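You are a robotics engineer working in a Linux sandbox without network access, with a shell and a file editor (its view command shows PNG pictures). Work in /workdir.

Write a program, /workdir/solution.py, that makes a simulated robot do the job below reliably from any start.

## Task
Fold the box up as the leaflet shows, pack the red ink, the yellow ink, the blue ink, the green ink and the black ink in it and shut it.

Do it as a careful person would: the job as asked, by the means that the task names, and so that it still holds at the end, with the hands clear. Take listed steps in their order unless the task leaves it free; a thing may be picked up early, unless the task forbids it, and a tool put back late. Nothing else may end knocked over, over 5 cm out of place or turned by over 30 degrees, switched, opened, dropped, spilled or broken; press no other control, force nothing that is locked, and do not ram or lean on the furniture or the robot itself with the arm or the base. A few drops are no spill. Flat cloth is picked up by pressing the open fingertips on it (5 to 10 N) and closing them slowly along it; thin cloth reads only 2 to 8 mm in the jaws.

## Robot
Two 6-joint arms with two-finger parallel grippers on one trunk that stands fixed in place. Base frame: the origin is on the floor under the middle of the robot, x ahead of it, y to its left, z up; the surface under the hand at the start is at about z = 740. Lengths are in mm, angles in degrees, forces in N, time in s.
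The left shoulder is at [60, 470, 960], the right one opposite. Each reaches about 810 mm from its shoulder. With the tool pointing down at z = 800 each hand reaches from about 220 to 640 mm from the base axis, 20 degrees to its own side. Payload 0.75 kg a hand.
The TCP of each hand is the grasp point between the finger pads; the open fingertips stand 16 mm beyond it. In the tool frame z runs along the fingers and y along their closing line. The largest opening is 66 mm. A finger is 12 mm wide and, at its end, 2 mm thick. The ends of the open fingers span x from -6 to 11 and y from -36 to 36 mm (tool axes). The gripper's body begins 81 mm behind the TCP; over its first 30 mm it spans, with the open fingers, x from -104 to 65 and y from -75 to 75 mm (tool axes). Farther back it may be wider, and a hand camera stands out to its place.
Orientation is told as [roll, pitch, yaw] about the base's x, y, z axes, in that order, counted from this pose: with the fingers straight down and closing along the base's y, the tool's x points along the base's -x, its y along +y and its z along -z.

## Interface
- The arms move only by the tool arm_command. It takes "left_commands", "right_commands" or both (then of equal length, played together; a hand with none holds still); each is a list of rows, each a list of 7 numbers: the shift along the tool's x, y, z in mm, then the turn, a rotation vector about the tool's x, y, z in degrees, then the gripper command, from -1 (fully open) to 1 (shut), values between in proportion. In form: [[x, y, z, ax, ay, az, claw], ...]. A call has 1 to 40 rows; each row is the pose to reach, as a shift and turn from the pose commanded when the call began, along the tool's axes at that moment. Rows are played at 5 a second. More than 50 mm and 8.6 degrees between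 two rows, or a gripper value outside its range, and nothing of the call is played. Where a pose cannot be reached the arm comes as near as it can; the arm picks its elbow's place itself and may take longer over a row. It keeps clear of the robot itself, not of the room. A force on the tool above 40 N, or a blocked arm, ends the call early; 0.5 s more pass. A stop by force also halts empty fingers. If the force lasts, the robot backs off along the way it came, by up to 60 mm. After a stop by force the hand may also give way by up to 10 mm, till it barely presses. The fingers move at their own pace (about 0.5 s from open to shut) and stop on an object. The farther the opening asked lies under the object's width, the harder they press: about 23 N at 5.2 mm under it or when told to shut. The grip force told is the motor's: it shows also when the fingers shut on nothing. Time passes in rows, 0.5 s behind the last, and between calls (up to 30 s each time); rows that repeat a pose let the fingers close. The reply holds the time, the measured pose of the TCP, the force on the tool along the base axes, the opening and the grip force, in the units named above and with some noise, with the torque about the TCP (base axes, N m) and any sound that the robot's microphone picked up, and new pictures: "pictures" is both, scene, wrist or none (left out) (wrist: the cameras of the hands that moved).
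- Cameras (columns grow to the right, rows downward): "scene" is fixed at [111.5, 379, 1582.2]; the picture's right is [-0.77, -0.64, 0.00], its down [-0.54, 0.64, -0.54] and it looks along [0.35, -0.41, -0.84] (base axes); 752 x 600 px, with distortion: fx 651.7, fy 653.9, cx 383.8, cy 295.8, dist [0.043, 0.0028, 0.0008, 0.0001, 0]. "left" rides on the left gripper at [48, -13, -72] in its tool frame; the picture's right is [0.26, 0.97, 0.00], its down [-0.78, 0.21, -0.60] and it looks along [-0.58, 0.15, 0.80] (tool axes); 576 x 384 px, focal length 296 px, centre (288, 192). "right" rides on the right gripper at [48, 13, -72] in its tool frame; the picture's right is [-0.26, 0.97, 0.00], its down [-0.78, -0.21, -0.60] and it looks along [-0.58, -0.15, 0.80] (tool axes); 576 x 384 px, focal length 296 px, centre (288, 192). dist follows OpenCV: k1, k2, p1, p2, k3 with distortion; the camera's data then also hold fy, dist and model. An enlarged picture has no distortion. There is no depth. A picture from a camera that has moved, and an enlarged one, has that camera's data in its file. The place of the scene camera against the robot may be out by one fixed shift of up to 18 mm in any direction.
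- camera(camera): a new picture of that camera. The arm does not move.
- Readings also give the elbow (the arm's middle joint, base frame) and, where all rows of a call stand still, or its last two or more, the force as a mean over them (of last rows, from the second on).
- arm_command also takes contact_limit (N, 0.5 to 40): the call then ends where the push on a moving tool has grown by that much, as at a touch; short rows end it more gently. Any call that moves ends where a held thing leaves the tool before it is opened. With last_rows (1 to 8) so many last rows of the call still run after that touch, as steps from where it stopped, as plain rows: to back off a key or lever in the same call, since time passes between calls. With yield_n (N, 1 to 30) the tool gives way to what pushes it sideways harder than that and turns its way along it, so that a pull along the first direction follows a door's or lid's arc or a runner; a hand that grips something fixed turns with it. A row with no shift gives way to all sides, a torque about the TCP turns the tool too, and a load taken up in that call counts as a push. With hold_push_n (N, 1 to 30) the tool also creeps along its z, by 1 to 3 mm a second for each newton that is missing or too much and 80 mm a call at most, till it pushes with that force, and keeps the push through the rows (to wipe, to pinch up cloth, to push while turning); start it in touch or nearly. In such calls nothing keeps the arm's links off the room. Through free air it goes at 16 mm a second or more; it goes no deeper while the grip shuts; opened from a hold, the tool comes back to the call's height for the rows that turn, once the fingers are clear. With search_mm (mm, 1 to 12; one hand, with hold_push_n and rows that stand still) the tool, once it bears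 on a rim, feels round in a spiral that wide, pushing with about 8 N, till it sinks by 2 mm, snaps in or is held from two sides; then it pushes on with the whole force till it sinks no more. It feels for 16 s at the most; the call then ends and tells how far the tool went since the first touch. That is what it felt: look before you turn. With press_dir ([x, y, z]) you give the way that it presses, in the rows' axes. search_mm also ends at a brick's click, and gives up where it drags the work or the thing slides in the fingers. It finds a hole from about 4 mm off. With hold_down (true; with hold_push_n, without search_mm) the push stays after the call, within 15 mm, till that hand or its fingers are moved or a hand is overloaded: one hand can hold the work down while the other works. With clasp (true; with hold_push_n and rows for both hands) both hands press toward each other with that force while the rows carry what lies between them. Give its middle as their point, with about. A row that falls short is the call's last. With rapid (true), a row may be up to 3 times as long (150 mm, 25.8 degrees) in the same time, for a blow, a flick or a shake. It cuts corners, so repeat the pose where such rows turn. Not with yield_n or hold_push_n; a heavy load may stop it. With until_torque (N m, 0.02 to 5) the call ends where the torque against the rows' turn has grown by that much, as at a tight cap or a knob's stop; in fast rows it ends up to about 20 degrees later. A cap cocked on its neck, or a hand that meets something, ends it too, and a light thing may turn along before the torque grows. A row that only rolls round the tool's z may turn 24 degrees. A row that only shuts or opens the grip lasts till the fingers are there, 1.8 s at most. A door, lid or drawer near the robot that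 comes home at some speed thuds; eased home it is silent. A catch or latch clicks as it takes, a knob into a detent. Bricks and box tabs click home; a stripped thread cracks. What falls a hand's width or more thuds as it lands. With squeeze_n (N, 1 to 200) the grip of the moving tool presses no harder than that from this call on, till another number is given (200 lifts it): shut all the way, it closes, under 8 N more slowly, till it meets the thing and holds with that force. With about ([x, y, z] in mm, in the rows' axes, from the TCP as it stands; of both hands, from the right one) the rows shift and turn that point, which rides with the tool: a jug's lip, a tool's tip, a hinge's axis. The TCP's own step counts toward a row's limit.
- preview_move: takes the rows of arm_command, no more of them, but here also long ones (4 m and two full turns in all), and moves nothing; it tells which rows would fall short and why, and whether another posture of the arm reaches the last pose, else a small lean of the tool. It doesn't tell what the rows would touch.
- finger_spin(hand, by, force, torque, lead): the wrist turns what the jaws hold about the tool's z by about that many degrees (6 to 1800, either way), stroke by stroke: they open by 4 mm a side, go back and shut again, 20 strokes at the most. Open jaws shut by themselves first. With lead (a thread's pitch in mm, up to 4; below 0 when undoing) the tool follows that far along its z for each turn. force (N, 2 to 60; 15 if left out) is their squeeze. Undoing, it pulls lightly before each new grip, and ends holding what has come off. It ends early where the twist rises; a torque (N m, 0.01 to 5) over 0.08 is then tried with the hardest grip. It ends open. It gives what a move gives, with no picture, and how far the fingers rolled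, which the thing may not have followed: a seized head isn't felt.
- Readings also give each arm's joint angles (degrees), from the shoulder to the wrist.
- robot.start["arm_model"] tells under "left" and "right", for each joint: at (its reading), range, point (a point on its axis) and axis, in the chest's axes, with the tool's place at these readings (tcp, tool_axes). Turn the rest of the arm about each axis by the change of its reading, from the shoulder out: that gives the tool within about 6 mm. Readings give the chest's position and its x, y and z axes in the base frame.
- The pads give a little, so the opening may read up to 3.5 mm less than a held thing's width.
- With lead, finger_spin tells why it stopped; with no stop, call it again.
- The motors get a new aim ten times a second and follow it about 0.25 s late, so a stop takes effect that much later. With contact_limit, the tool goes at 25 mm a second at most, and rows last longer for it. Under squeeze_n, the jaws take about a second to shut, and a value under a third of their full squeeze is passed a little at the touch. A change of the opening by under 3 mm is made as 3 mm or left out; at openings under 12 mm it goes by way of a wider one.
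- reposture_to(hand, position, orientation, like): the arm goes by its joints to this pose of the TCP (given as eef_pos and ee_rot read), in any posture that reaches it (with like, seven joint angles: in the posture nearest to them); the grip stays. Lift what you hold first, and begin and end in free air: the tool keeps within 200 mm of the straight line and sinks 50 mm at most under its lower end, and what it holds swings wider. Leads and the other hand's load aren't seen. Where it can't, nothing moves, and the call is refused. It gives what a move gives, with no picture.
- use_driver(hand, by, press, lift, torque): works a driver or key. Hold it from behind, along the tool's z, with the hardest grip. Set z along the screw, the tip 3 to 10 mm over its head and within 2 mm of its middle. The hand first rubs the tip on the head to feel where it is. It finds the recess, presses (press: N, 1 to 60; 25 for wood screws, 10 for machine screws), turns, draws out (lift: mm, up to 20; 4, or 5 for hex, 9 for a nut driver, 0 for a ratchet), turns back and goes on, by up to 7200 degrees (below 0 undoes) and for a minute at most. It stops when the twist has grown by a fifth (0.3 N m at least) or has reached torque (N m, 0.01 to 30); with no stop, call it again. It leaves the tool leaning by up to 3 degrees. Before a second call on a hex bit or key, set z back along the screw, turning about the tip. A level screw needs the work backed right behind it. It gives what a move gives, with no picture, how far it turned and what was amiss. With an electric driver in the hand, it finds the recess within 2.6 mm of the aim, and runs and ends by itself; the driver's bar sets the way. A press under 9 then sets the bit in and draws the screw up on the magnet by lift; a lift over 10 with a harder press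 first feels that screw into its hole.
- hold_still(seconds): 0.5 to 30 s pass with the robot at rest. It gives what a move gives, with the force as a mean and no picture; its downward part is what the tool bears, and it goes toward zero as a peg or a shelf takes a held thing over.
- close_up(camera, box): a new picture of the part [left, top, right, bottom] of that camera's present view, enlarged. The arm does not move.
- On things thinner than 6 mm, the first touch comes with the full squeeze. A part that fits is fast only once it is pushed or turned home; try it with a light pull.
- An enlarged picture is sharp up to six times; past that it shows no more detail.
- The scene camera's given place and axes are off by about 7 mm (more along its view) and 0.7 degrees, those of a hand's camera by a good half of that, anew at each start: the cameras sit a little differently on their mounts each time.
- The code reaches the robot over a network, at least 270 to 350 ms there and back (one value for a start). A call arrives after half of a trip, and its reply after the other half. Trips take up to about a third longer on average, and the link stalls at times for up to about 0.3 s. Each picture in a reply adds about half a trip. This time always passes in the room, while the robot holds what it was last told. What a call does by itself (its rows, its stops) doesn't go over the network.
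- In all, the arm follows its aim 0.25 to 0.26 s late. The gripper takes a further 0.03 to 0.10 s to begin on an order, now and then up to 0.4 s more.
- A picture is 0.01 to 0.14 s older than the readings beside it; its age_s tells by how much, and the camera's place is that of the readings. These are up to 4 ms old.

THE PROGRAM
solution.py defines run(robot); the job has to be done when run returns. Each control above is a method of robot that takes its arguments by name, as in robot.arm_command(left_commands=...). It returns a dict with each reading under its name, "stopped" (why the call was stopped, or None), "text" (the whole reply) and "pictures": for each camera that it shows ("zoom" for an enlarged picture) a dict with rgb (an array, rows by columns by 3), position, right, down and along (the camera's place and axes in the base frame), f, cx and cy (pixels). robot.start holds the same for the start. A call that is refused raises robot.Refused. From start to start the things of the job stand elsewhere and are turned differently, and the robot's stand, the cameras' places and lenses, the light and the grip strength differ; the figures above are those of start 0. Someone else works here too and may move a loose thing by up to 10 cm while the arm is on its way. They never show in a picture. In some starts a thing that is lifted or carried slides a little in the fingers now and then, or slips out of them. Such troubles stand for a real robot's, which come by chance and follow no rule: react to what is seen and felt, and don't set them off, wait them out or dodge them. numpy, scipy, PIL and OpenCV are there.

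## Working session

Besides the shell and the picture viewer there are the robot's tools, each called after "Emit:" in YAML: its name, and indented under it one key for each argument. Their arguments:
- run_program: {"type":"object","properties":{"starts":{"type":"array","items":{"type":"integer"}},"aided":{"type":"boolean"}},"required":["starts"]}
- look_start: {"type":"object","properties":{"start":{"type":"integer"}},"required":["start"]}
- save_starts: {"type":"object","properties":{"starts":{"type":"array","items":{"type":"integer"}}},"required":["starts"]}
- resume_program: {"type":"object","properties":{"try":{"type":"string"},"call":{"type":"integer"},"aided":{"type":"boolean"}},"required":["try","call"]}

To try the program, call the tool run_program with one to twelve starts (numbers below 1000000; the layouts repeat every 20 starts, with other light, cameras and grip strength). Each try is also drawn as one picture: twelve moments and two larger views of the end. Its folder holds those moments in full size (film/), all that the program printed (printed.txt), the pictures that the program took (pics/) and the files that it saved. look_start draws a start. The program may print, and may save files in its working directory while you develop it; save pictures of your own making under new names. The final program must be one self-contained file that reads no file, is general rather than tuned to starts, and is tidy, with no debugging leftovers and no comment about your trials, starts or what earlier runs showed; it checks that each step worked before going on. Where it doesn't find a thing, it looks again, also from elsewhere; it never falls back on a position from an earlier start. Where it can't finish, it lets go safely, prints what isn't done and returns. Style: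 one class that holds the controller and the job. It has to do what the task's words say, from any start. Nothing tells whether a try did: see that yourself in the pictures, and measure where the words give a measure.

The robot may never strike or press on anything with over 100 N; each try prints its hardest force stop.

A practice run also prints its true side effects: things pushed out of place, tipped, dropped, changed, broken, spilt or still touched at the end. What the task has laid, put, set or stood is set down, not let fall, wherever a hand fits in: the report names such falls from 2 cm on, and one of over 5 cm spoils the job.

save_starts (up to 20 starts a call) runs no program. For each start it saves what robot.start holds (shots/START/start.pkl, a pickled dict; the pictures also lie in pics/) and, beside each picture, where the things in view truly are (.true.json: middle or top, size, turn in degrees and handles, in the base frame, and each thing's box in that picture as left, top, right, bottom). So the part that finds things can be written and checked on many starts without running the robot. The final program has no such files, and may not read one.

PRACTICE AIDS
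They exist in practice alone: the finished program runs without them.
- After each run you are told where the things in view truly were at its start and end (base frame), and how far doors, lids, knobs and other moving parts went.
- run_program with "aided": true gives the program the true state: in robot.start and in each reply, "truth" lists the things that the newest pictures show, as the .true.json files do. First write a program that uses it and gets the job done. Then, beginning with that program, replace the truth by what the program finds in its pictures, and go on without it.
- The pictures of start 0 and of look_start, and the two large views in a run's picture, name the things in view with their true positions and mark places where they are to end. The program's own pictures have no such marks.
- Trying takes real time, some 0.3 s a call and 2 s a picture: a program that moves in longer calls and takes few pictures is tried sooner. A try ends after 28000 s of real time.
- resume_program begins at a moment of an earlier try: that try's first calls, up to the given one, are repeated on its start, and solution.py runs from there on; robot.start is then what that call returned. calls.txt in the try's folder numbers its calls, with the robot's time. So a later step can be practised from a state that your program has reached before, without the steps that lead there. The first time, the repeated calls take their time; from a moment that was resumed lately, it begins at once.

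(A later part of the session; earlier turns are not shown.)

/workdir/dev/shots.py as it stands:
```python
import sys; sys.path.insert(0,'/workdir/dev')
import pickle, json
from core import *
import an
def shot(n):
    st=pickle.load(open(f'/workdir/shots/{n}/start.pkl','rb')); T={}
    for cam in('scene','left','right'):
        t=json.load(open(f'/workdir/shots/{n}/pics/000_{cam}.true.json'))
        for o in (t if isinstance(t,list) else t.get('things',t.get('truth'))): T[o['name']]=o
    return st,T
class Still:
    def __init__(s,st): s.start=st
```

```bash
cd /workdir; python dev/lg.py 47_0 638 653; echo; python dev/lg.py 47_17 688 703;  echo; python dev/lg.py 47_11 556 570
```

```text
638 arm_ | [ -0 -78 35] aim[ 0 -77 38] F[ 5 -7 5] op50/0 | [ -1 284 62] aim[ 0 282 65] F[ 4 -2 4] op36/0
639 arm_ | [ -0 -78 35] aim[ 0 -77 38] F[ 3 -5 3] op50/0 | [ -2 219 69] aim[ 0 218 70] F[-7 2 -7] op36/0
640 arm_ | [ 0 -78 34] aim[ 0 -77 38] F[ 5 -8 4] op50/0 | [ 0 86 100] aim[ 0 85 100] F[6 5 3] op60/0
641 arm_ | [ -0 -78 34] aim[ 0 -77 38] F[ 2 -4 3] op50/0 | [-1 53 51] aim[ 0 55 51] F[6 4 6] op64/1
642 hold | [ -0 -78 34] aim[ 0 -77 38] F[ 3 -5 2] op50/0 | [-1 53 51] aim[ 0 55 51] F[3 2 6] op63/1
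646 arm_ | [ -0 -73 95] aim[ 0 -69 96] F[ 6 -8 4] op50/0 | [-1 53 50] aim[-0 55 51] F[3 2 7] op63/1
647 arm_ | [ 1 -63 84] aim[ 0 -63 84] F[ 7 -11  6] op50/0 | [-1 52 47] aim[ 0 54 49] F[6 6 6] op63/1
648 arm_ | [ -4 -59 78] aim[ 0 -58 74] F[ 8 -20 12] op50/0 | [-3 54 45] aim[ 0 53 47] F[ 7 10 9] op63/0
649 arm_ | [ -7 -58 78] aim[ 0 -62 49] F[ 9 -25 27] op51/3 | [-5 53 44] aim[ 0 50 38] F[11 21 21] op63/0
650 arm_ | [ 1 -99 83] aim[ -0 -100  85] F[-7 7 -7] op50/0 | [-4 50 39] aim[ 0 50 38] F[4 6 7] op64/2
651 arm_ | [  1 -100  83] aim[ -0 -100  85] F[-5 6 -6] op50/0 | [-5 49 34] aim[ 0 49 32] F[-0 5 15] op65/5
652 hold | [  1 -100  84] aim[ -0 -100  85] F[-4 4 -6] op50/0 | [-4 49 34] aim[ 0 49 32] F[ 2 6 14] op65/4
653 arm_ | [  1 -100  85] aim[ -0 -100  85] F[-1 2 0] op50/0 | [-2 48 60] aim[ 0 49 140] F[ 1 -0 -0] op63/1

688 arm_ | [ -1 -78 37] aim[ -0 -76 38] F[ 5 -7 4] op50/0 | [ -1 283 68] aim[ 0 280 70] F[ 3 -1 5] op36/0
689 arm_ | [ -1 -77 37] aim[ -0 -76 38] F[ 5 -6 4] op50/0 | [ 0 217 71] aim[ 0 216 73] F[-6 1 -8] op36/0
690 arm_ | [ -2 -77 37] aim[ -0 -76 38] F[ 4 -6 2] op50/0 | [-0 88 98] aim[ 0 85 100] F[6 5 3] op58/0
691 arm_ | [ -2 -76 36] aim[ -0 -76 38] F[ 2 -4 3] op50/0 | [-1 54 51] aim[ 0 55 51] F[5 4 6] op62/1
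692 hold | [ -2 -76 36] aim[ -0 -76 38] F[ 1 -4 2] op50/0 | [-1 54 50] aim[ 0 55 51] F[3 3 6] op62/1
696 arm_ | [ 0 -66 95] aim[ 0 -63 95] F[ 4 -6 4] op50/0 | [-2 55 50] aim[-1 56 51] F[3 2 5] op62/1
697 arm_ | [ -1 -56 85] aim[ 0 -57 83] F[ 5 -9 5] op50/0 | [-2 55 47] aim[ 0 54 49] F[4 4 4] op64/0
698 arm_ | [ -1 -52 73] aim[ -0 -52 73] F[ 4 -11  4] op50/0 | [-2 55 46] aim[ 0 53 47] F[5 6 7] op65/1
699 arm_ | [ 0 -55 67] aim[ -0 -55 65] F[-1 -1 3] op50/0 | [-2 54 44] aim[ 0 52 44] F[ 7 8 10] op65/3
700 arm_ | [  0 -102  83] aim[ -0 -100  85] F[-6 7 -6] op50/0 | [-3 54 43] aim[ 0 52 44] F[5 5 8] op65/1
701 arm_ | [  1 -102  83] aim[ -0 -100  85] F[-5 5 -6] op50/0 | [-2 51 28] aim[ 0 49 32] F[ 6 7 12] op62/24
702 hold | [  1 -103  85] aim[ -0 -100  85] F[-3 4 -6] op50/0 | [-2 50 27] aim[ 0 49 32] F[ 3 4 11] op64/3
703 arm_ | [  1 -103  85] aim[ -0 -100  85] F[-4 4 -5] op50/0 | [ -0 49 134] aim[ 0 49 140] F[-1 0 -6] op64/0

556 arm_ | [ -0 -78 36] aim[ 0 -77 38] F[ 5 -7 5] op50/0 | [ -2 280 75] aim[ -0 279 74] F[ 3 -0 4] op36/0
557 arm_ | [ -1 -77 36] aim[ 0 -77 38] F[ 3 -5 4] op50/0 | [ -1 216 76] aim[ -0 214 76] F[-6 1 -7] op36/0
558 arm_ | [ -1 -77 36] aim[ 0 -77 38] F[ 3 -4 4] op50/0 | [ -2 87 100] aim[ -0 85 100] F[6 4 4] op60/0
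559 arm_ | [ -1 -77 36] aim[ 0 -77 38] F[ 2 -4 4] op50/0 | [-1 53 53] aim[-0 55 51] F[5 3 7] op63/2
560 hold | [ -1 -77 36] aim[ 0 -77 38] F[ 2 -3 3] op50/0 | [-1 53 53] aim[-0 55 51] F[6 4 6] op63/1
564 arm_ | [ 1 -68 98] aim[ -0 -68 99] F[ 4 -7 4] op50/0 | [-1 52 53] aim[-0 54 51] F[4 3 6] op63/1
565 arm_ | [ 0 -61 88] aim[ -0 -62 88] F[ 6 -9 4] op50/0 | [-1 52 51] aim[-0 54 49] F[-1 1 6] op63/0
566 arm_ | [ -2 -58 78] aim[ -0 -57 78] F[ 4 -12  5] op50/0 | [-2 53 47] aim[-0 53 47] F[1 4 5] op63/0
567 arm_ | [ -2 -60 56] aim[ -0 -62 49] F[ 1 -5 8] op50/0 | [-3 51 39] aim[-0 49 37] F[ 7 8 10] op64/3
568 arm_ | [ 0 -99 84] aim[ -0 -100  85] F[-6 7 -6] op50/0 | [-2 49 38] aim[-0 49 37] F[5 3 7] op63/2
569 arm_ | [  0 -100  84] aim[ -0 -100  85] F[-6 6 -5] op50/0 | [-0 49 30] aim[-0 49 32] F[ 1 0 10] op64/2
570 hold | [  1 -101  85] aim[ -0 -100  85] F[-4 4 -4] op50/0 | [-0 49 29] aim[-0 49 32] F[1 1 9] op64/2
```

```bash
cd /workdir; ./cmp 47 'roll|again' 'bent|eased|rolled|pinched|wiped|!|Trying|see|VISION' 190 | grep -v '^0: [67]..' | head -80; nproc
```

```text
0: 422 see q0.91 (340 -96 180)  e(1 -2 -1) wt-11 | fw=38
0: 424 bent [ 48 -62  49] F [  7 -15  13] ns=82 nfe=108 fw=92 wt=50 iw=31 d(-1 2 1) op41/0
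0: 426 eased [  45 -142   62] F [-5  9 -4] nfe=85 fw=52 wt=29 iw=16 d(-1 2 1) op34/0
0: 427 rolled [ 48 -76  20] F [ 6 -9  6] ns=88 nfe=89 fw=88 wt=73 iw=88 fs=88 d(-1 2 1) op41/2
0: 430 pinched [ 47 -69   7] F [  3 -14   0] wt=69 iw=111 d(-2 -1 -0) op9/15
0: 432 wiped 10 [ 47 -69   7] F [ 1  2 19]  d(-2 -1 -0) op8/15
0: 434 wiped 16 [ 48 -70   6] F [-3  8 26] wt=78 iw=102 d(-2 -1 -0) op8/16
0: ! 435 ['heard: click, click']
0: 436 wiped 22 [ 48 -70   5] F [ 4 -5 29] wt=80 d(-2 -1 -0) op8/15
0: 446 see q0.87 (340 -92 180) fw:88 e(1 -2 -0)  | iw=100 ffe=90
11: 341 see q0.95 (339 -98 180)  e(-0 0 0) wt-10 | fw=39
11: 343 bent [ 48 -57  51] F [  8 -19  16] fw=93 wt=47 iw=30 nfe=107 d(0 -0 -0) op41/0
11: 345 eased [  47 -139   62] F [-6  9 -5] fw=52 wt=25 iw=17 nfe=84 d(0 -0 -0) op35/0
11: 346 rolled [ 48 -71  25] F [ 4 -7  8] fw=88 wt=60 iw=90 nfe=89 ns=86 fs=86 d(0 -0 -0) op41/2
11: 349 pinched [ 48 -69   8] F [ 1 -6 -2] iw=120 ffe=90 d(-2 -0 -0) op9/11
11: 351 wiped 10 [ 49 -69   7] F [-2  7 21] wt=63 iw=117 d(-2 -0 -0) op9/10
11: 353 wiped 16 [ 49 -69   5] F [-1  8 24] wt=76 iw=104 d(-2 -0 -0) op9/10
11: ! 354 ['heard: click, click']
11: 355 wiped 22 [ 49 -69   3] F [-3 11 26] wt=80 iw=101 d(-2 -0 -0) op9/10
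11: 365 see q0.87 (341 -96 180) fw:87 e(-0 1 0)  | 
13: 75 see q0.73 (311 -251 183)  e(1 1 -0)  | 
13: 387 see q0.89 (344 -104 179)  e(-2 -1 0)  | fw=42
13: 389 bent [ 46 -59  51] F [ 10 -21  16] fs=79 fw=95 wt=58 ns=78 iw=13 nfe=123 d(2 1 -0) op41/0
13: 391 eased [  42 -139   61] F [-7  9 -5] fw=54 wt=33 iw=2 nfe=84 d(2 1 1) op34/0
13: 392 rolled [ 45 -72  23] F [ 7 -9  7] fs=91 fw=89 wt=98 ns=91 iw=54 nfe=90 d(2 1 -0) op40/2
13: 395 pinched [ 46 -69   7] F [-2 -2 -3] ffe=90 wt=70 ns=88 iw=110 d(1 1 -0) op8/30
13: 397 wiped 10 [ 46 -69   6] F [ 1  5 22]  d(1 1 -0) op8/30
13: 399 wiped 16 [ 45 -70   5] F [-3 10 26] wt=75 iw=105 d(1 1 -0) op8/30
13: 401 wiped 22 [ 45 -70   5] F [-2 10 30] wt=79 iw=101 d(1 1 -0) op8/30
13: ! 402 ['heard: click, click', 'stopped in row 8 (right hand): the force on the tool passed its limit at 40 N (the readings are from after the']
13: Trying to roll the front wall in till it clicks: stopped in row 8 (right hand): the force on the tool passed its limit at 40 N (the readings are from after the stop); the commanded pose 
13: 420 VISION q0.79 (345 -109 179) fw:96 ns:88 nfe:83 nbe:82 fs:89 ffe:83 fbe:83 e(-1 1 -0) ffe-7 fw+7 wt-80 iw-99 nfe-7 | 
13: 429 VISION q0.84 (346 -108 179)  e(-2 0 -0) wt-80 iw-99 | 
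13: 438 VISION q0.85 (346 -107 179)  e(-3 -1 -0) wt-80 iw-99 | 
13: 439 bent [ 45 -84  76] F [ 6 -8  3]  d(3 1 0) op30/0
13: 441 eased [  44 -140   62] F [-8  9 -4]  d(3 1 0) op35/0
13: 442 rolled [ 44 -80  13] F [  7 -13   2]  d(3 1 0) op40/0
13: 445 pinched [ 44 -69   4] F [-7 11  0]  d(2 2 0) op9/19
13: 447 wiped 10 [ 44 -69   3] F [-6 18 15]  d(2 2 0) op9/18
13: 449 wiped 16 [ 43 -70   3] F [ 0  5 18]  d(2 2 0) op9/18
13: 451 wiped 22 [ 44 -70   3] F [-2  9 25]  d(2 2 0) op9/18
13: 455 wiped 10 [ 46 -69  10] F [ 7 -7 22]  d(2 2 0) op8/22
13: 457 wiped 16 [ 45 -69  10] F [ 3  0 30]  d(2 2 0) op8/22
13: 459 wiped 22 [ 45 -70   9] F [ 7 -8 30]  d(2 2 0) op8/21
13: 463 wiped 10 [ 45 -70   9] F [-2  9 24]  d(2 2 0) op8/17
13: 465 wiped 16 [ 45 -70   9] F [ 6 -7 24]  d(2 2 0) op8/17
13: 467 wiped 22 [ 45 -70   8] F [ 4 -4 27] wt=82 iw=99 d(2 2 0) op8/17
13: 479 VISION q0.90 (345 -108 179) fw:89 wt:54 iw:36 e(-1 -1 -0) wt-28 iw-61 | 
13: 486 VISION q0.90 (345 -108 179)  e(-2 -1 -0) wt-25 iw-62 | 
13: 495 VISION q0.90 (345 -108 179)  e(-1 -1 -0) wt-23 iw-62 | 
13: 497 rolled [ 46 -81  12] F [  7 -14   2]  d(1 1 0) op40/0
13: 500 pinched [ 45 -70   4] F [-7 10 -2]  d(0 2 0) op8/20
13: 502 wiped 10 [ 45 -69   3] F [-4 13 15]  d(0 1 0) op8/20
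13: 504 wiped 16 [ 45 -69   3] F [ 1  1 19]  d(0 1 0) op8/21
13: 506 wiped 22 [ 44 -69   3] F [-3  8 26]  d(0 1 0) op8/20
13: 510 wiped 10 [ 47 -69  11] F [ 3  0 24]  d(0 1 0) op8/22
13: 512 wiped 16 [ 47 -70  10] F [-3  9 31]  d(0 1 0) op8/22
13: 514 wiped 22 [ 47 -70  10] F [ 6 -3 31]  d(0 1 0) op8/22
13: 518 wiped 10 [ 47 -69   9] F [ 7 -8 22]  d(0 0 0) op8/17
13: 520 wiped 16 [ 47 -69   9] F [ 2  0 26]  d(0 0 0) op8/18
13: 522 wiped 22 [ 47 -69   6] F [ 0  5 27]  d(0 0 0) op8/17
13: 534 VISION q0.90 (346 -108 178) fw:89 wt:56 iw:38 e(-1 -0 -1) wt-26 iw-59 | 
13: 541 VISION q0.90 (346 -108 178)  e(-2 -0 -1) wt-25 iw-61 | 
13: 550 VISION q0.90 (346 -108 178)  e(-1 -1 -1) wt-23 iw-61 | 
13: 552 rolled [ 45 -81  12] F [  7 -14   2]  d(1 1 1) op40/0
13: 555 pinched [ 45 -69   5] F [-1 -2  0]  d(0 1 1) op8/22
13: 557 wiped 10 [ 45 -70   3] F [-9 19 15]  d(0 1 1) op8/21
13: 559 wiped 16 [ 45 -70   3] F [-7 15 21]  d(0 1 1) op8/21
13: 561 wiped 22 [ 45 -70   3] F [ 0  2 23]  d(0 1 1) op8/20
13: 565 wiped 10 [ 47 -70   7] F [ 5 -4 20]  d(0 0 1) op8/23
13: 567 wiped 16 [ 47 -70   7] F [-3 11 29]  d(0 0 1) op8/22
13: 569 wiped 22 [ 47 -70   7] F [ 4 -4 28]  d(0 0 1) op8/22
13: 573 wiped 10 [ 47 -70  11] F [-1  7 24]  d(0 1 1) op9/18
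13: 575 wiped 16 [ 46 -70   8] F [ 1  5 24]  d(0 1 1) op9/18
13: 577 wiped 22 [ 46 -70   7] F [ 0  4 29]  d(0 1 1) op9/17
13: 589 VISION q0.90 (346 -108 178) fw:88 wt:56 iw:35 e(-1 -0 -1) wt-26 iw-62 | 
13: 596 VISION q0.90 (347 -108 178)  e(-1 -0 -1) wt-25 iw-61 | 
13: 605 VISION q0.90 (346 -108 178)  e(-1 -1 -1) wt-23 iw-61 | 
13: 607 rolled [ 46 -81  12] F [  7 -12   2]  d(1 1 1) op40/0
13: 610 pinched [ 46 -69   4] F [-5  5 -1]  d(-0 2 1) op9/18
2
```

```bash
cd /workdir; python dev/lg.py 47_13 385 403; echo; ./pr 47_19 | grep -A28 '== .* roll' | head -60; 
```

```text
385 hold | [ 46 -185  53] aim[ 48 -184  52] F[-1 2 3] op30/0 | [ 1 19 4] aim[ 2 16 5] F[-1 6 21] op0/23
388 arm_ | [ 47 -146  50] aim[ 48 -144  52] F[ 5 -7 4] op30/0 | [ 2 18 4] aim[ 4 16 5] F[-2 6 21] op0/23
389 arm_ | [ 48 -58 51] aim[ 48 -54 50] F[ 10 -21 16] op41/0 | [ 2 18 4] aim[ 4 16 5] F[-1 6 21] op0/23
390 hold | [ 48 -58 49] aim[ 48 -54 50] F[ 7 -17 14] op40/0 | [ 2 18 4] aim[ 4 16 5] F[-1 7 22] op0/24
391 arm_ | [ 47 -138  61] aim[ 48 -140  62] F[-7 8 -5] op34/0 | [ 2 18 4] aim[ 4 16 5] F[-1 6 21] op0/23
392 arm_ | [ 47 -72 23] aim[ 48 -70 22] F[ 7 -9 7] op40/2 | [ 3 18 4] aim[ 4 16 5] F[-2 5 19] op0/24
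393 arm_ | [ 47 -73 21] aim[ 48 -70 22] F[ 5 -6 6] op40/1 | [-1 61 4] aim[ 0 62 5] F[-4 -3 13] op0/23
394 arm_ | [ 47 -68  7] aim[ 48 -65  7] F[-2 -2 -2] op12/22 | [-3 63 3] aim[ 0 62 5] F[-2 2 19] op0/23
395 hold | [ 47 -69  7] aim[ 48 -65  7] F[-2 -2 -3] op8/30 | [-3 64 3] aim[ 0 62 5] F[-3 3 18] op0/23
396 arm_ | [ 47 -69  6] aim[ 48 -68  5] F[-2 7 23] op8/30 | [-3 64 3] aim[ 0 62 5] F[-2 -0 16] op0/24
397 hold | [ 47 -69  6] aim[ 48 -68  5] F[ 1 5 22] op8/30 | [-3 64 3] aim[ 0 62 5] F[-3 0 17] op0/24
398 arm_ | [ 47 -69  6] aim[ 48 -68  5] F[-4 11 26] op8/30 | [-3 64 3] aim[ 0 62 5] F[-3 1 16] op0/23
399 hold | [ 47 -69  5] aim[ 48 -68  5] F[-3 10 26] op8/30 | [-3 64 3] aim[ 0 62 5] F[-3 2 17] op0/23
400 arm_ | [ 47 -69  5] aim[ 48 -68  5] F[-4 12 31] op8/30 | [-3 64 3] aim[ 0 62 5] F[-3 1 16] op0/24
401 hold | [ 47 -69  5] aim[ 48 -68  5] F[-2 10 30] op8/30 | [-3 64 3] aim[ 0 62 5] F[-2 1 16] op0/23
402 arm_ | [ 49 -70 11] aim[ 48 -67 14] F[-1 3 -0] op8/18 | [-2 64 4] aim[ 0 62 5] F[2 2 4] op0/23
403 arm_ | [ 49 -70 12] aim[ 49 -70 11] F[-1 0 -6] op8/18 | [-3 64 4] aim[-2 64 4] F[1 1 2] op0/24

== 517 t949 roll the front wall in till it clicks
   526 see q0.91 (339 -99 179)  e(-0 -1 0) wt-11 | fw=38
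   528 bent [ 49 -58  49] F [  7 -17  10] nfe=107 fw=92 wt=48 iw=36 d(0 1 -0) op41/0
   530 eased [  48 -139   62] F [-7  9 -5] nfe=83 fw=52 wt=27 iw=18 d(0 1 -0) op35/0
   531 rolled [ 49 -72  19] F [ 5 -9  5] nfe=90 ns=90 fw=89 wt=94 iw=66 fs=90 d(0 -0 -0) op40/1
   ! 533 ['stopped in row 8 (right hand): the force on the tool passed its limit at 40 N (the readings are from after the']
Trying to roll the front wall in till it clicks: stopped in row 8 (right hand): the force on the tool passed its limit at 40 N (the readings are from after the stop); the commanded pose is now the mea
== 533 t992 find the box again
   551 VISION q0.83 (343 -108 179) fw:94 ns:89 nfe:84 nbe:83 fs:88 ffe:85 fbe:82 e(-1 -1 0) nfe-5 wt-76 iw-103 ffe-5 | wt=76 iw=103 ffe=90
   553 inks red[509 147]e1 yellow[346  80]e1 blue[453  46]e1 green[304 181]e2 black[557   9]e1
== 553 t1029 roll the front wall in till it clicks
   560 VISION q0.90 (343 -109 179)  e(-1 -0 0) wt-76 iw-103 | 
   569 VISION q0.96 (343 -108 179)  e(-1 -1 0) wt-76 iw-103 | 
   570 bent [ 47 -87  77] F [ 5 -8  2]  d(1 1 -0) op30/0
   572 eased [  46 -138   62] F [-6  9 -5]  d(1 1 -0) op35/0
   573 rolled [ 47 -80  12] F [  6 -15   2]  d(1 1 -0) op40/0
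   576 pinched [ 47 -67   4] F [-3  2 -2]  d(-1 2 -0) op8/21
   578 wiped 10 [ 47 -68   3] F [ 2  6 15] wt=80 d(-1 2 -0) op8/22
   ! 579 ['heard: click, click']
   580 wiped 16 [ 47 -68   3] F [-6 19 21] iw=100 d(-1 2 -0) op8/21
   590 see q0.87 (344 -110 179) fw:88 e(0 0 0)  | 
== 590 t1101 raise the back wall
   597 see q0.89 (344 -110 179)  e(-0 -0 0)  | 
   602 see q0.97 (344 -110 179)  e(-0 -0 0)  | 
   606 see q0.96 (363 -83 180)  e(-0 -1 -0)  | 
   611 under [ -2 269  40] F [-8 -1 -8]  d(0 -6 0) op0/24
   613 100 [  2  41 194] F [ 8  9 -2] nbe=90 lid=12 flap=2 d(-1 -3 0) op0/24
   618 VISION q0.96 (364 -81 180) bw:46 e(-0 1 0) bw+46 | nbe=85 lid=0
== 618 t1152 fold the near wing in
   623 VISION q0.94 (365 -80 180)  e(-1 -1 0) bw+45 | 
   625 gripped [107 176 106] F [2 2 4]  d(1 1 -0) op2/33
   626 top [ 73 174 111] F [13  7  0] nW=143 lid=-10 flap=-12 d(-1 -1 1) op4/33
   632 VISION q0.97 (367 -80 180) bw:46 nW:87 e(0 0 0) bw+45 | nW=86 flap=-1
== 632 t1193 fold the far wing in
   637 VISION q0.98 (368 -80 180)  e(-1 1 0) bw+46 | 
   639 gripped [-113  181  105] F [-1  1  4] lid=-2 d(1 -1 -0) op2/33
   640 top [-68 140 137] F [-10  -2   1] fW=149 flap=-25 d(1 -1 1) op2/33
   646 VISION q0.96 (367 -80 181) bw:45 fW:88 e(-1 -0 -0) bw+45 | lid=-8 fW=89 flap=-8
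== 646 t1236 fold the flap
```

```bash
cd /workdir; ./cmp 47 'roll' 'rolled|pinched|wiped|!|Trying' 150 | grep '^17\|^5:'; python dev/lg.py 47_0 426 437; grep -h -i "force stop\|hardest" runs/047_start*/*.txt | head
```

```text
17: 473 rolled [ 46 -73  23] F [ 5 -6  7] ns=90 nfe=90 iw=52 fs=90 fw=88 wt=97 d(1 1 1) op41/1
17: 476 pinched [ 47 -71  10] F [-2  0 -1] iw=109 wt=71 d(-1 1 1) op8/33
17: 478 wiped 10 [ 46 -71   9] F [-2  6 23]  d(-1 1 1) op8/33
17: 480 wiped 16 [ 46 -71   9] F [-3  4 26] iw=105 wt=76 d(-1 1 1) op8/33
17: 482 wiped 22 [ 46 -71   8] F [ 4 -8 29] iw=101 wt=79 d(-1 1 1) op8/33
17: ! 483 ['heard: click, click']
5: 396 rolled [ 48 -76  20] F [ 6 -9  4] nfe=90 ns=89 iw=72 wt=88 fw=88 fs=89 d(-0 2 1) op41/1
5: 399 pinched [ 46 -70  10] F [-1 -5  0] iw=110 wt=70 d(-2 -2 1) op9/16
5: ! 401 ['heard: click, click']
5: 401 wiped 10 [ 46 -70   7] F [ 2 -4 19] iw=101 wt=80 d(-2 -2 1) op8/15
426 arm_ | [ 47 -140  62] aim[ 48 -140  62] F[-5 9 -4] op34/0 | [-3 20 5] aim[-0 20 5] F[ 0 7 23] op0/17
427 arm_ | [ 48 -74 20] aim[ 48 -70 22] F[ 6 -9 6] op41/2 | [-3 20 5] aim[-0 20 5] F[-1 4 23] op0/18
428 arm_ | [ 48 -75 17] aim[ 48 -70 22] F[ 3 -6 4] op40/1 | [-1 62 5] aim[ 0 62 5] F[-3 -4 11] op0/18
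429 arm_ | [ 45 -71  7] aim[ 48 -65  7] F[ 3 -10 -0] op9/16 | [-6 67 5] aim[ 0 62 5] F[-3 5 19] op0/18
430 hold | [ 45 -70  7] aim[ 48 -65  7] F[ 3 -14  0] op9/15 | [-6 67 5] aim[ 0 62 5] F[-4 7 20] op0/18
431 arm_ | [ 45 -71  7] aim[ 48 -68  5] F[ 1 4 19] op8/14 | [-6 67 5] aim[ 0 62 5] F[-5 6 17] op0/18
432 hold | [ 45 -71  7] aim[ 48 -68  5] F[ 1 2 19] op8/15 | [-6 67 5] aim[ 0 62 5] F[-2 6 17] op0/18
433 arm_ | [ 46 -71  6] aim[ 48 -68  5] F[-3 10 26] op9/15 | [-6 67 5] aim[ 0 62 5] F[-4 6 17] op0/19
434 hold | [ 46 -71  6] aim[ 48 -68  5] F[-3 8 26] op8/16 | [-6 67 5] aim[ 0 62 5] F[-3 5 18] op0/18
435 arm_ | [ 46 -71  5] aim[ 48 -68  5] F[ 2 -2 28] op8/16 | [-6 67 5] aim[ 0 62 5] F[-3 5 17] op0/19
436 hold | [ 46 -71  5] aim[ 48 -68  5] F[ 4 -5 29] op8/15 | [-6 67 5] aim[ 0 62 5] F[-4 5 17] op0/18
437 arm_ | [ 46 -71  7] aim[ 48 -68  5] F[-1 -2 -2] op8/15 | [-6 67 5] aim[ 0 62 5] F[-3 7 20] op0/18
```

```bash
cd /workdir; ./pr 47_19 | sed -n '/stand the far/,/raise the front/p' | cut -c1-170; ./cmp 47 'stand the' 'top|see|VISION' 130 | grep -v '^19' | grep 'top\|s:'
```

```text
== 86 t158 stand the far side up
   93 see q0.83 (399 -248 148)  e(-0 -0 0)  | 
   103 see q0.86 (368 -188 151)  e(0 0 -0)  | 
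   112 see q0.81 (368 -187 151)  e(-0 -1 -0)  | 
   120 see q0.79 (369 -187 151)  e(-0 -1 -0)  | 
   133 see q0.86 (380 -182 170)  e(-0 0 0)  | 
   140 see q0.84 (381 -182 170)  e(-1 0 0)  | 
   148 see q0.86 (381 -182 170)  e(-0 -1 -0)  | 
   161 see q0.84 (377 -182 173)  e(-1 0 -0)  | 
   169 see q0.84 (377 -182 173)  e(-1 -0 -0)  | 
   177 see q0.88 (377 -181 173)  e(-1 -1 -0)  | 
   190 see q0.86 (370 -183 176)  e(-0 0 0)  | 
   197 see q0.86 (371 -183 176)  e(-1 0 0)  | 
   205 see q0.88 (371 -184 176)  e(-1 1 0)  | 
   206 down [60 -1  2] F [ 9  5 13]  d(1 -1 -0) 
   207 in [49 -1  3] F [24  7  0]  d(1 -0 -0) 
   208 pried [46 -1 20] F [23  5 -4] fs=22 d(2 -0 -1) 
   210 popped [59  1  3] F [-10  -6   4] fs=7 d(2 -0 -1) 
   211 under [48  4  5] F [13  6 -4]  d(2 -0 -1) 
   212 top [-20   3  25] F [11  6  5] fs=136 d(2 -0 -1) 
   218 see q0.93 (370 -185 175) fs:80 e(-1 1 -0)  | fs=81
== 218 t372 stand the near side up
   223 see q0.93 (414 -185 173)  e(-1 0 0)  | 
   232 see q0.89 (415 -185 173)  e(-0 -0 0)  | 
   240 see q0.92 (415 -184 173)  e(-0 -1 0)  | 
   252 see q0.90 (423 -180 178)  e(-0 -0 0)  | 
   259 see q0.92 (424 -180 178)  e(-1 0 0)  | 
   267 see q0.91 (424 -180 178)  e(-1 -0 -1)  | 
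   268 down [56 -2  2] F [ 4  4 19]  d(1 0 1) 
   269 in [47  1  2] F [13  5  3]  d(-0 0 1) 
   270 pried [44 -1 22] F [ 9  3 -8] ns=26 d(-1 -1 2) 
   272 popped [57 -4  3] F [-2 -2  3] ns=9 d(-1 -1 2) 
   273 under [46 -3  3] F [10  4  5]  d(-1 -1 2) 
   274 top [-19   0  19] F [14  8 20] nfe=-8 ns=140 nbe=-8 d(-3 -2 3) 
   280 VISION q0.94 (428 -178 181) ns:86 e(-1 0 -1) nfe+13 nbe+13 | nfe=-13 ns=87 nbe=-13
== 280 t490 fold the near back ear in
   289 VISION q0.90 (427 -178 182)  e(0 -0 -0) nfe+13 nbe+13 | 
   297 VISION q0.89 (427 -178 182)  e(-0 -1 -0) nfe+13 nbe+13 | 
   299 ear [75 21 19] F [2 4 2] ns=64 nbe=141 d(0 1 0) op34/0
   305 see q0.96 (427 -179 182) nbe:83 ns:71 e(-0 0 -0) nfe+12 | ns=70 nbe=84
== 305 t542 fold the near front ear in
   311 see q0.94 (428 -179 182)  e(-1 0 -0) nfe+12 | 
   ! 312 ['stopped in row 7 (right hand): the force on the tool passed its limit at 55 N (the readings are from after the']
Trying to fold the near front ear in: stopped in row 7 (right hand): the force on the tool passed its limit at 55 N (the readings are from after the stop); the commanded 
== 312 t555 find the box again
   330 VISION q0.94 (431 -176 183) ns:77 nbe:85 fs:81 e(-0 1 -0) nfe+13 | ns=77
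   332 inks yellow[346  80]e1 green[304 181]e2 black[556   8]e0
== 332 t591 fold the near front ear in
   339 VISION q0.93 (431 -176 183)  e(-0 0 -0) nfe+13 | 
   347 VISION q0.92 (432 -176 183)  e(-1 0 -0) nfe+13 | 
   349 ear [ 73 -24  22] F [-8 -9 -4] nfe=139 ns=72 d(1 -0 0) op34/0
   355 see q0.98 (432 -176 183) nfe:82 ns:74 e(-1 1 -0)  | nfe=83
== 355 t639 straighten the near side
   359 nudged [58  0 41] F [9 7 3] ns=92 d(1 -0 0) 
   364 see q0.99 (432 -176 183) ns:88 e(-1 1 -0)  | ns=88
== 364 t655 fold the far front ear in
   373 see q0.96 (431 -176 183)  e(-1 -1 -0)  | 
   381 see q0.97 (431 -176 183)  e(-0 -1 -0)  | 
   394 see q0.97 (362 -203 183)  e(-0 -0 -0)  | 
   401 see q0.95 (362 -203 183)  e(-0 -1 -0)  | 
   409 see q0.93 (364 -204 183)  e(-2 0 -0)  | 
   411 ear [-79 -21  25] F [ 7  3 -1] ffe=141 fs=67 d(2 -0 0) op34/0
   417 see q0.95 (363 -203 183) ffe:84 fs:69 e(-1 -0 -0)  | ffe=84 fs=70
== 417 t751 fold the far back ear in
   423 see q0.95 (363 -203 183)  e(-1 -0 -0)  | 
   425 ear [-76  22  21] F [11  6  2] fbe=140 fs=67 d(1 0 0) op34/0
   431 see q0.98 (363 -204 183) fbe:84 fs:66 e(-1 0 -0)  | fbe=83
== 431 t783 straighten the far side
   435 nudged [-61  -1  43] F [-13  -6  -3] fs=92 d(1 -0 0) 
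   440 see q0.97 (363 -204 182) fs:82 e(-1 0 -1)  | fs=82
== 440 t800 raise the front wall
0: 140 top [-22   4  26] F [11  6  6] fs=136 d(1 1 -1) 
0: 146 see q0.77 (365 -182 176) fs:81 e(-0 0 -0)  | fs=81
0: 203 top [-12  -2  20] F [11  3 16] ns=137 nbe=-3 nfe=-3 d(-8 -3 5) 
0: 209 see q0.95 (430 -180 183) ns:82 e(2 1 -1)  | ns=84
11: 101 top [-21   4  26] F [9 5 6] fs=136 d(2 0 -2) 
11: 107 see q0.88 (361 -183 179) fs:82 e(-1 0 -0)  | fs=81
11: 125 top [-11  -1  17] F [ 9  2 10] ns=134 d(-8 -5 5) 
11: 131 see q0.95 (426 -182 182) ns:81 e(0 2 0)  | ns=82
13: 165 top [-20   4  22] F [11  5  7] fs=136 d(3 2 -1) 
13: 171 see q0.90 (355 -189 179) fs:80 e(-1 -1 -0)  | fs=81
13: 189 top [-12  -3  16] F [ 8  3 11] ns=134 d(-8 -3 5) 
13: 195 see q0.93 (427 -183 181) ns:82 e(0 0 -0)  | ns=82
17: 158 top [-20   4  24] F [11  4  6] fs=136 d(3 1 -1) 
17: 164 see q0.76 (362 -187 176) fs:80 e(-0 -1 -1)  | fs=81
17: 221 top [-10  -5  16] F [ 9  3 10] ns=132 d(-8 -4 6) 
17: 227 see q0.93 (432 -177 185) ns:80 e(-0 0 -0)  | ns=81
5: 167 top [-21   5  23] F [12  6  5] fs=135 d(1 2 -2) 
5: 173 see q0.79 (364 -180 179) fs:81 e(0 -1 -0)  | fs=81
5: 191 top [-10  -3  16] F [ 8  4 11] ns=132 d(-10 -3 5) 
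5: 197 see q0.96 (426 -180 182) ns:81 e(1 -1 0)  | ns=81
```

```bash
cd /workdir; ./pr 47_17 | head -30; python dev/lg.py p 47_17 "[(48,62)]" 3 500
```

```text
   45 calibration 0.46528454891184345 0.994475138121547 [np.float64(0.95), np.float64(0.99), np.float64(0.98), np.float64(0.98), np.float64(1.0), np.float64(0.91), np.float64(0.95), np.float64(0.95), 
fix [-1.2 -5.3  0.1] yaw -0.1
   47 inks red[517  40]e3 yellow[383  52]e3 blue[ 594 -152]e2 green[303 -20]e2 black[537 -34]e2
   51 inks red[518  37]e5 yellow[383  52]e3 blue[ 597 -156]e6 green[303 -20]e2 black[539 -36]e4
== 51 t105 put the red ink aside
   51 carry red left 8.8 [518.3  37.5 747.1] [486.   62.  747.1] [ 0.2 -0.2 -0.9]
   55 inks red[520  37]e7 black[542 -38]e7
   57 took [ -38 -312    5] F [ 6 -4  5]  d(0 0 0) op40/33
   68 inks red[485  61]e7 blue[ 601 -159]e11 black[543 -38]e8
== 68 t132 put the green ink aside
   68 carry green left 10.0 [302.6 -20.1 747.1] [302.   48.  747.1] [ 0. -0. -1.]
   73 inks yellow[385  52]e4 green[304 -20]e3
   75 took [ 158 -203    8] F [-3  3  8]  d(0 0 0) op40/33
   86 inks blue[ 598 -152]e6 green[304  47]e4
== 86 t159 put the black ink aside
   86 carry black left 7.9 [542.8 -38.2 747.1] [558.    2.  747.1] [ 0.4 -0.4 -0.8]
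   91 inks blue[ 601 -160]e12 black[542 -38]e8
   93 took [ -77 -243    7] F [10 -7  4]  d(0 0 0) op40/33
   104 inks black[558   3]e9
== 104 t187 stand the far side up
   112 see q0.82 (409 -255 166)  e(0 0 -0)  | 
   120 see q0.86 (409 -256 166)  e(-0 -1 -0)  | 
   133 see q0.73 (365 -186 178)  e(-0 -0 -1)  | 
   142 see q0.71 (365 -186 178)  e(-0 -1 -1)  | 
   151 see q0.71 (365 -186 178)  e(-0 0 -1)  | 
   152 down [58 -1  1] F [-3 -2 10]  d(0 -0 1) 
   153 in [48 -3  2] F [19  4  3]  d(0 -0 1) 
   154 pried [46 -1 17] F [21  5 -6] fs=19 d(3 1 -1) 
   156 popped [62  5  4] F [-5 -3  3] fs=5 d(3 1 -1) 
   157 under [48  4  3] F [15  7 -4]  d(3 1 -1) 
```

View /workdir/v.png

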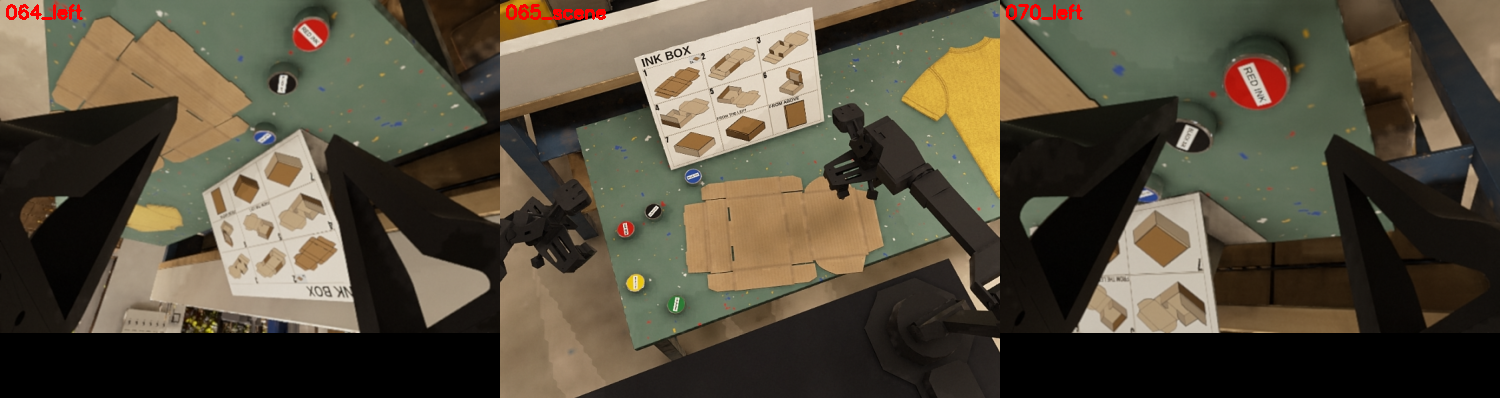

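```bash
cd /workdir; python dev/lg.py 47_19 104 192 | grep -v hold | awk 'NR<200' | cut -c1-170 | sed -n '8,62p'
```

```text
115 arm_ | [ -0 -140  6] aim[  0 -140  5] F[-8 3 16] op0/26 | [ 39 141 149] aim[ 41 141 150] F[-2 -4 -2] op66/0
116 arm_ | [ -0 -140  6] aim[  0 -140  5] F[-7 2 16] op0/26 | [ 0 131 119] aim[ -0 130 120] F[6 5 0] op0/25
117 arm_ | [ -0 -140  6] aim[  0 -140  5] F[-7 3 16] op0/26 | [ -3 130 77] aim[ -0 130 75] F[-2 -1 4] op0/26
121 arm_ | [  0 -140  6] aim[  1 -140  5] F[-6 3 16] op0/26 | [ -1 130 26] aim[ -0 130 25] F[-1 -1 3] op0/26
122 arm_ | [  0 -140  6] aim[  1 -140  5] F[-7 2 14] op0/26 | [ -1 131  7] aim[ 0 130  5] F[-4 5 25] op0/26
123 arm_ | [  0 -140  6] aim[  1 -140  5] F[-6 2 15] op0/26 | [ -1 131  7] aim[ -0 130  5] F[-3 6 25] op0/26
124 arm_ | [ 77 -127  6] aim[ 80 -124  5] F[-1 0 2] op0/26 | [-48 110  7] aim[-54 112  5] F[ 6 -3 18] op0/26
125 arm_ | [ 82 -121  6] aim[ 83 -122  5] F[-3 2 8] op0/26 | [-54 111  7] aim[-60 114  5] F[-1 -0 21] op0/26
126 arm_ | [  2 -139  6] aim[  3 -140  5] F[-2 5 5] op0/26 | [ -8 133 21] aim[ -7 135 20] F[-5 -2 -7] op0/26
127 arm_ | [  2 -139  6] aim[  3 -140  5] F[-1 3 4] op0/26 | [ -6 134 120] aim[ -7 135 120] F[ 2 0 -6] op0/26
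128 arm_ | [  3 -140  20] aim[  3 -140  20] F[-8 10 -7] op0/26 | [ -7 134 121] aim[ -7 135 120] F[-1 0 -6] op0/26
129 arm_ | [  3 -140 116] aim[  3 -140 120] F[ 0 -0 -5] op0/26 | [ -7 134 121] aim[ -7 135 120] F[-1 0 -5] op0/26
134 arm_ | [ 47 -135 119] aim[ 48 -135 120] F[-2 3 -4] op0/26 | [ 37 139 151] aim[ 40 140 150] F[-7 -3 0] op66/0
135 arm_ | [  1 -142 117] aim[ -0 -140 120] F[ 12 -10  0] op0/26 | [ 38 140 151] aim[ 40 140 150] F[-6 -2 -2] op66/0
136 arm_ | [ -3 -140  75] aim[  0 -140  75] F[-3 1 3] op0/25 | [ 38 140 151] aim[ 40 140 150] F[-6 -3 -2] op66/0
141 arm_ | [ -1 -140  24] aim[ -0 -140  25] F[-1 1 3] op0/26 | [ 39 140 151] aim[ 41 140 150] F[-5 -2 -2] op66/0
142 arm_ | [ -2 -140  6] aim[  0 -140  5] F[-9 5 16] op0/26 | [ 39 140 151] aim[ 41 140 150] F[-4 -1 -2] op66/0
143 arm_ | [ -2 -140  6] aim[ -0 -140  5] F[-8 5 18] op0/26 | [ 40 140 151] aim[ 41 140 150] F[-4 -2 -1] op66/0
144 arm_ | [ -2 -140  6] aim[ -0 -140  5] F[-7 5 16] op0/26 | [ 1 131 118] aim[ 0 130 120] F[ 8 3 -0] op0/26
145 arm_ | [ -2 -140  6] aim[ -0 -140  5] F[-7 4 17] op0/26 | [ -4 131 76] aim[ -0 130 75] F[-2 -2 3] op0/26
149 arm_ | [ -1 -140  6] aim[  1 -140  5] F[-6 4 16] op0/26 | [ -4 131 26] aim[ -0 130 25] F[-3 -1 3] op0/26
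150 arm_ | [ -1 -140  6] aim[  1 -140  5] F[-6 4 14] op0/26 | [ -2 132  7] aim[ -0 130  5] F[-2 3 23] op0/26
151 arm_ | [ -1 -140  6] aim[  1 -140  5] F[-7 4 15] op0/26 | [ -2 132  7] aim[ -0 130  5] F[-2 3 24] op0/26
152 arm_ | [ 38 -140  6] aim[ 45 -136  5] F[-9 5 2] op0/26 | [ -4 131  7] aim[ -4 131  5] F[-4 3 23] op0/26
153 arm_ | [ 47 -136  6] aim[ 51 -133  5] F[-8 6 3] op0/26 | [ -4 131  7] aim[ -3 131  5] F[ 6 4 16] op0/26
154 arm_ | [  0 -140  6] aim[  4 -138  5] F[-6 6 5] op0/26 | [ -5 132 21] aim[ -2 131 20] F[-7 -3 -6] op0/26
155 arm_ | [  0 -140  6] aim[  4 -138  5] F[-6 5 3] op0/25 | [ -3 131 121] aim[ -2 131 120] F[ 1 -0 -6] op0/26
156 arm_ | [  4 -141  17] aim[  4 -138  20] F[-3 3 -5] op0/26 | [ -4 132 122] aim[ -2 131 120] F[ 1 -0 -5] op0/26
157 arm_ | [  3 -140 116] aim[  4 -138 120] F[ 1 -0 -5] op0/26 | [ -4 132 123] aim[ -2 131 120] F[-2 0 -5] op0/26
162 arm_ | [ 38 -137 119] aim[ 40 -136 120] F[-2 2 -4] op0/26 | [ -1 130 131] aim[ -1 131 130] F[ 2 -0 -6] op0/26
163 arm_ | [ 37 -137 119] aim[ 40 -136 120] F[-2 2 -4] op0/26 | [ 37 138 151] aim[ 40 140 150] F[-7 -2 -1] op66/0
164 arm_ | [  2 -141 117] aim[  0 -140 120] F[ 12 -11 -1] op0/26 | [ 39 139 150] aim[ 40 140 150] F[-4 -1 -4] op66/0
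165 arm_ | [ -2 -139  75] aim[ -0 -140  75] F[-3 3 3] op0/26 | [ 39 139 151] aim[ 40 140 150] F[-4 -2 -3] op66/0
170 arm_ | [ -1 -140  23] aim[ -0 -140  25] F[ 3 -3 3] op0/26 | [ 39 139 151] aim[ 40 140 150] F[-3 -1 -4] op66/0
171 arm_ | [ -2 -139  6] aim[ -0 -140  5] F[-3 2 15] op0/26 | [ 39 139 151] aim[ 40 140 150] F[-3 -1 -3] op66/0
172 arm_ | [ -2 -139  6] aim[ -0 -140  5] F[-2 2 15] op0/26 | [ 39 139 151] aim[ 40 140 150] F[-3 -1 -3] op66/0
173 arm_ | [ -2 -139  6] aim[ -0 -140  5] F[-1 2 15] op0/26 | [ 3 131 120] aim[ -0 130 120] F[ 9 3 -0] op0/26
174 arm_ | [ -2 -139  6] aim[ -0 -140  5] F[-1 1 16] op0/25 | [ -4 130 76] aim[ 0 130 75] F[-3 -1 4] op0/26
178 arm_ | [ -3 -138  6] aim[ -0 -139  5] F[-1 1 16] op0/25 | [ -2 130 27] aim[ -0 130 25] F[-4 -1 3] op0/26
179 arm_ | [ -3 -138  6] aim[ -0 -139  5] F[-3 3 14] op0/26 | [ 1 130  7] aim[ 0 130  5] F[ 0 3 20] op0/26
180 arm_ | [ -3 -138  6] aim[ -0 -139  5] F[-2 3 16] op0/26 | [ 1 130  7] aim[ -0 130  5] F[ 2 3 20] op0/26
181 arm_ | [ 25 -139  6] aim[ 32 -136  5] F[-2 0 2] op0/26 | [ 2 130  7] aim[ 1 130  5] F[ 9 4 16] op0/25
182 arm_ | [ 36 -135  6] aim[ 39 -133  5] F[ 3 -1 3] op0/25 | [ -2 132  7] aim[ -0 131  5] F[-2 -3 8] op0/26
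183 arm_ | [  1 -139  6] aim[  3 -137  5] F[ 1 -2 3] op0/26 | [ -4 130 20] aim[ -1 130 20] F[-7 -1 -6] op0/26
184 arm_ | [  1 -139  6] aim[  3 -137  5] F[ 2 -1 2] op0/25 | [ -1 129 119] aim[ -1 130 120] F[ 2 0 -6] op0/26
185 arm_ | [  2 -138  19] aim[  3 -137  20] F[-8 10 -6] op0/25 | [ -2 130 120] aim[ -1 130 120] F[ 2 0 -6] op0/25
186 arm_ | [  3 -137 117] aim[  3 -137 120] F[ 1 -1 -5] op0/26 | [ -2 129 121] aim[ -1 130 120] F[ 0 -1 -6] op0/26
191 arm_ | [ 23 -138 120] aim[ 24 -138 120] F[-1 2 -5] op0/25 | [ 36 140 150] aim[ 40 140 150] F[-8 -2 -0] op66/0
192 arm_ | [ 15 -51 117] aim[ 15 -50 120] F[ 8 -13  1] op0/26 | [ 37 141 150] aim[ 40 140 150] F[-7 -3 -2] op66/0
```

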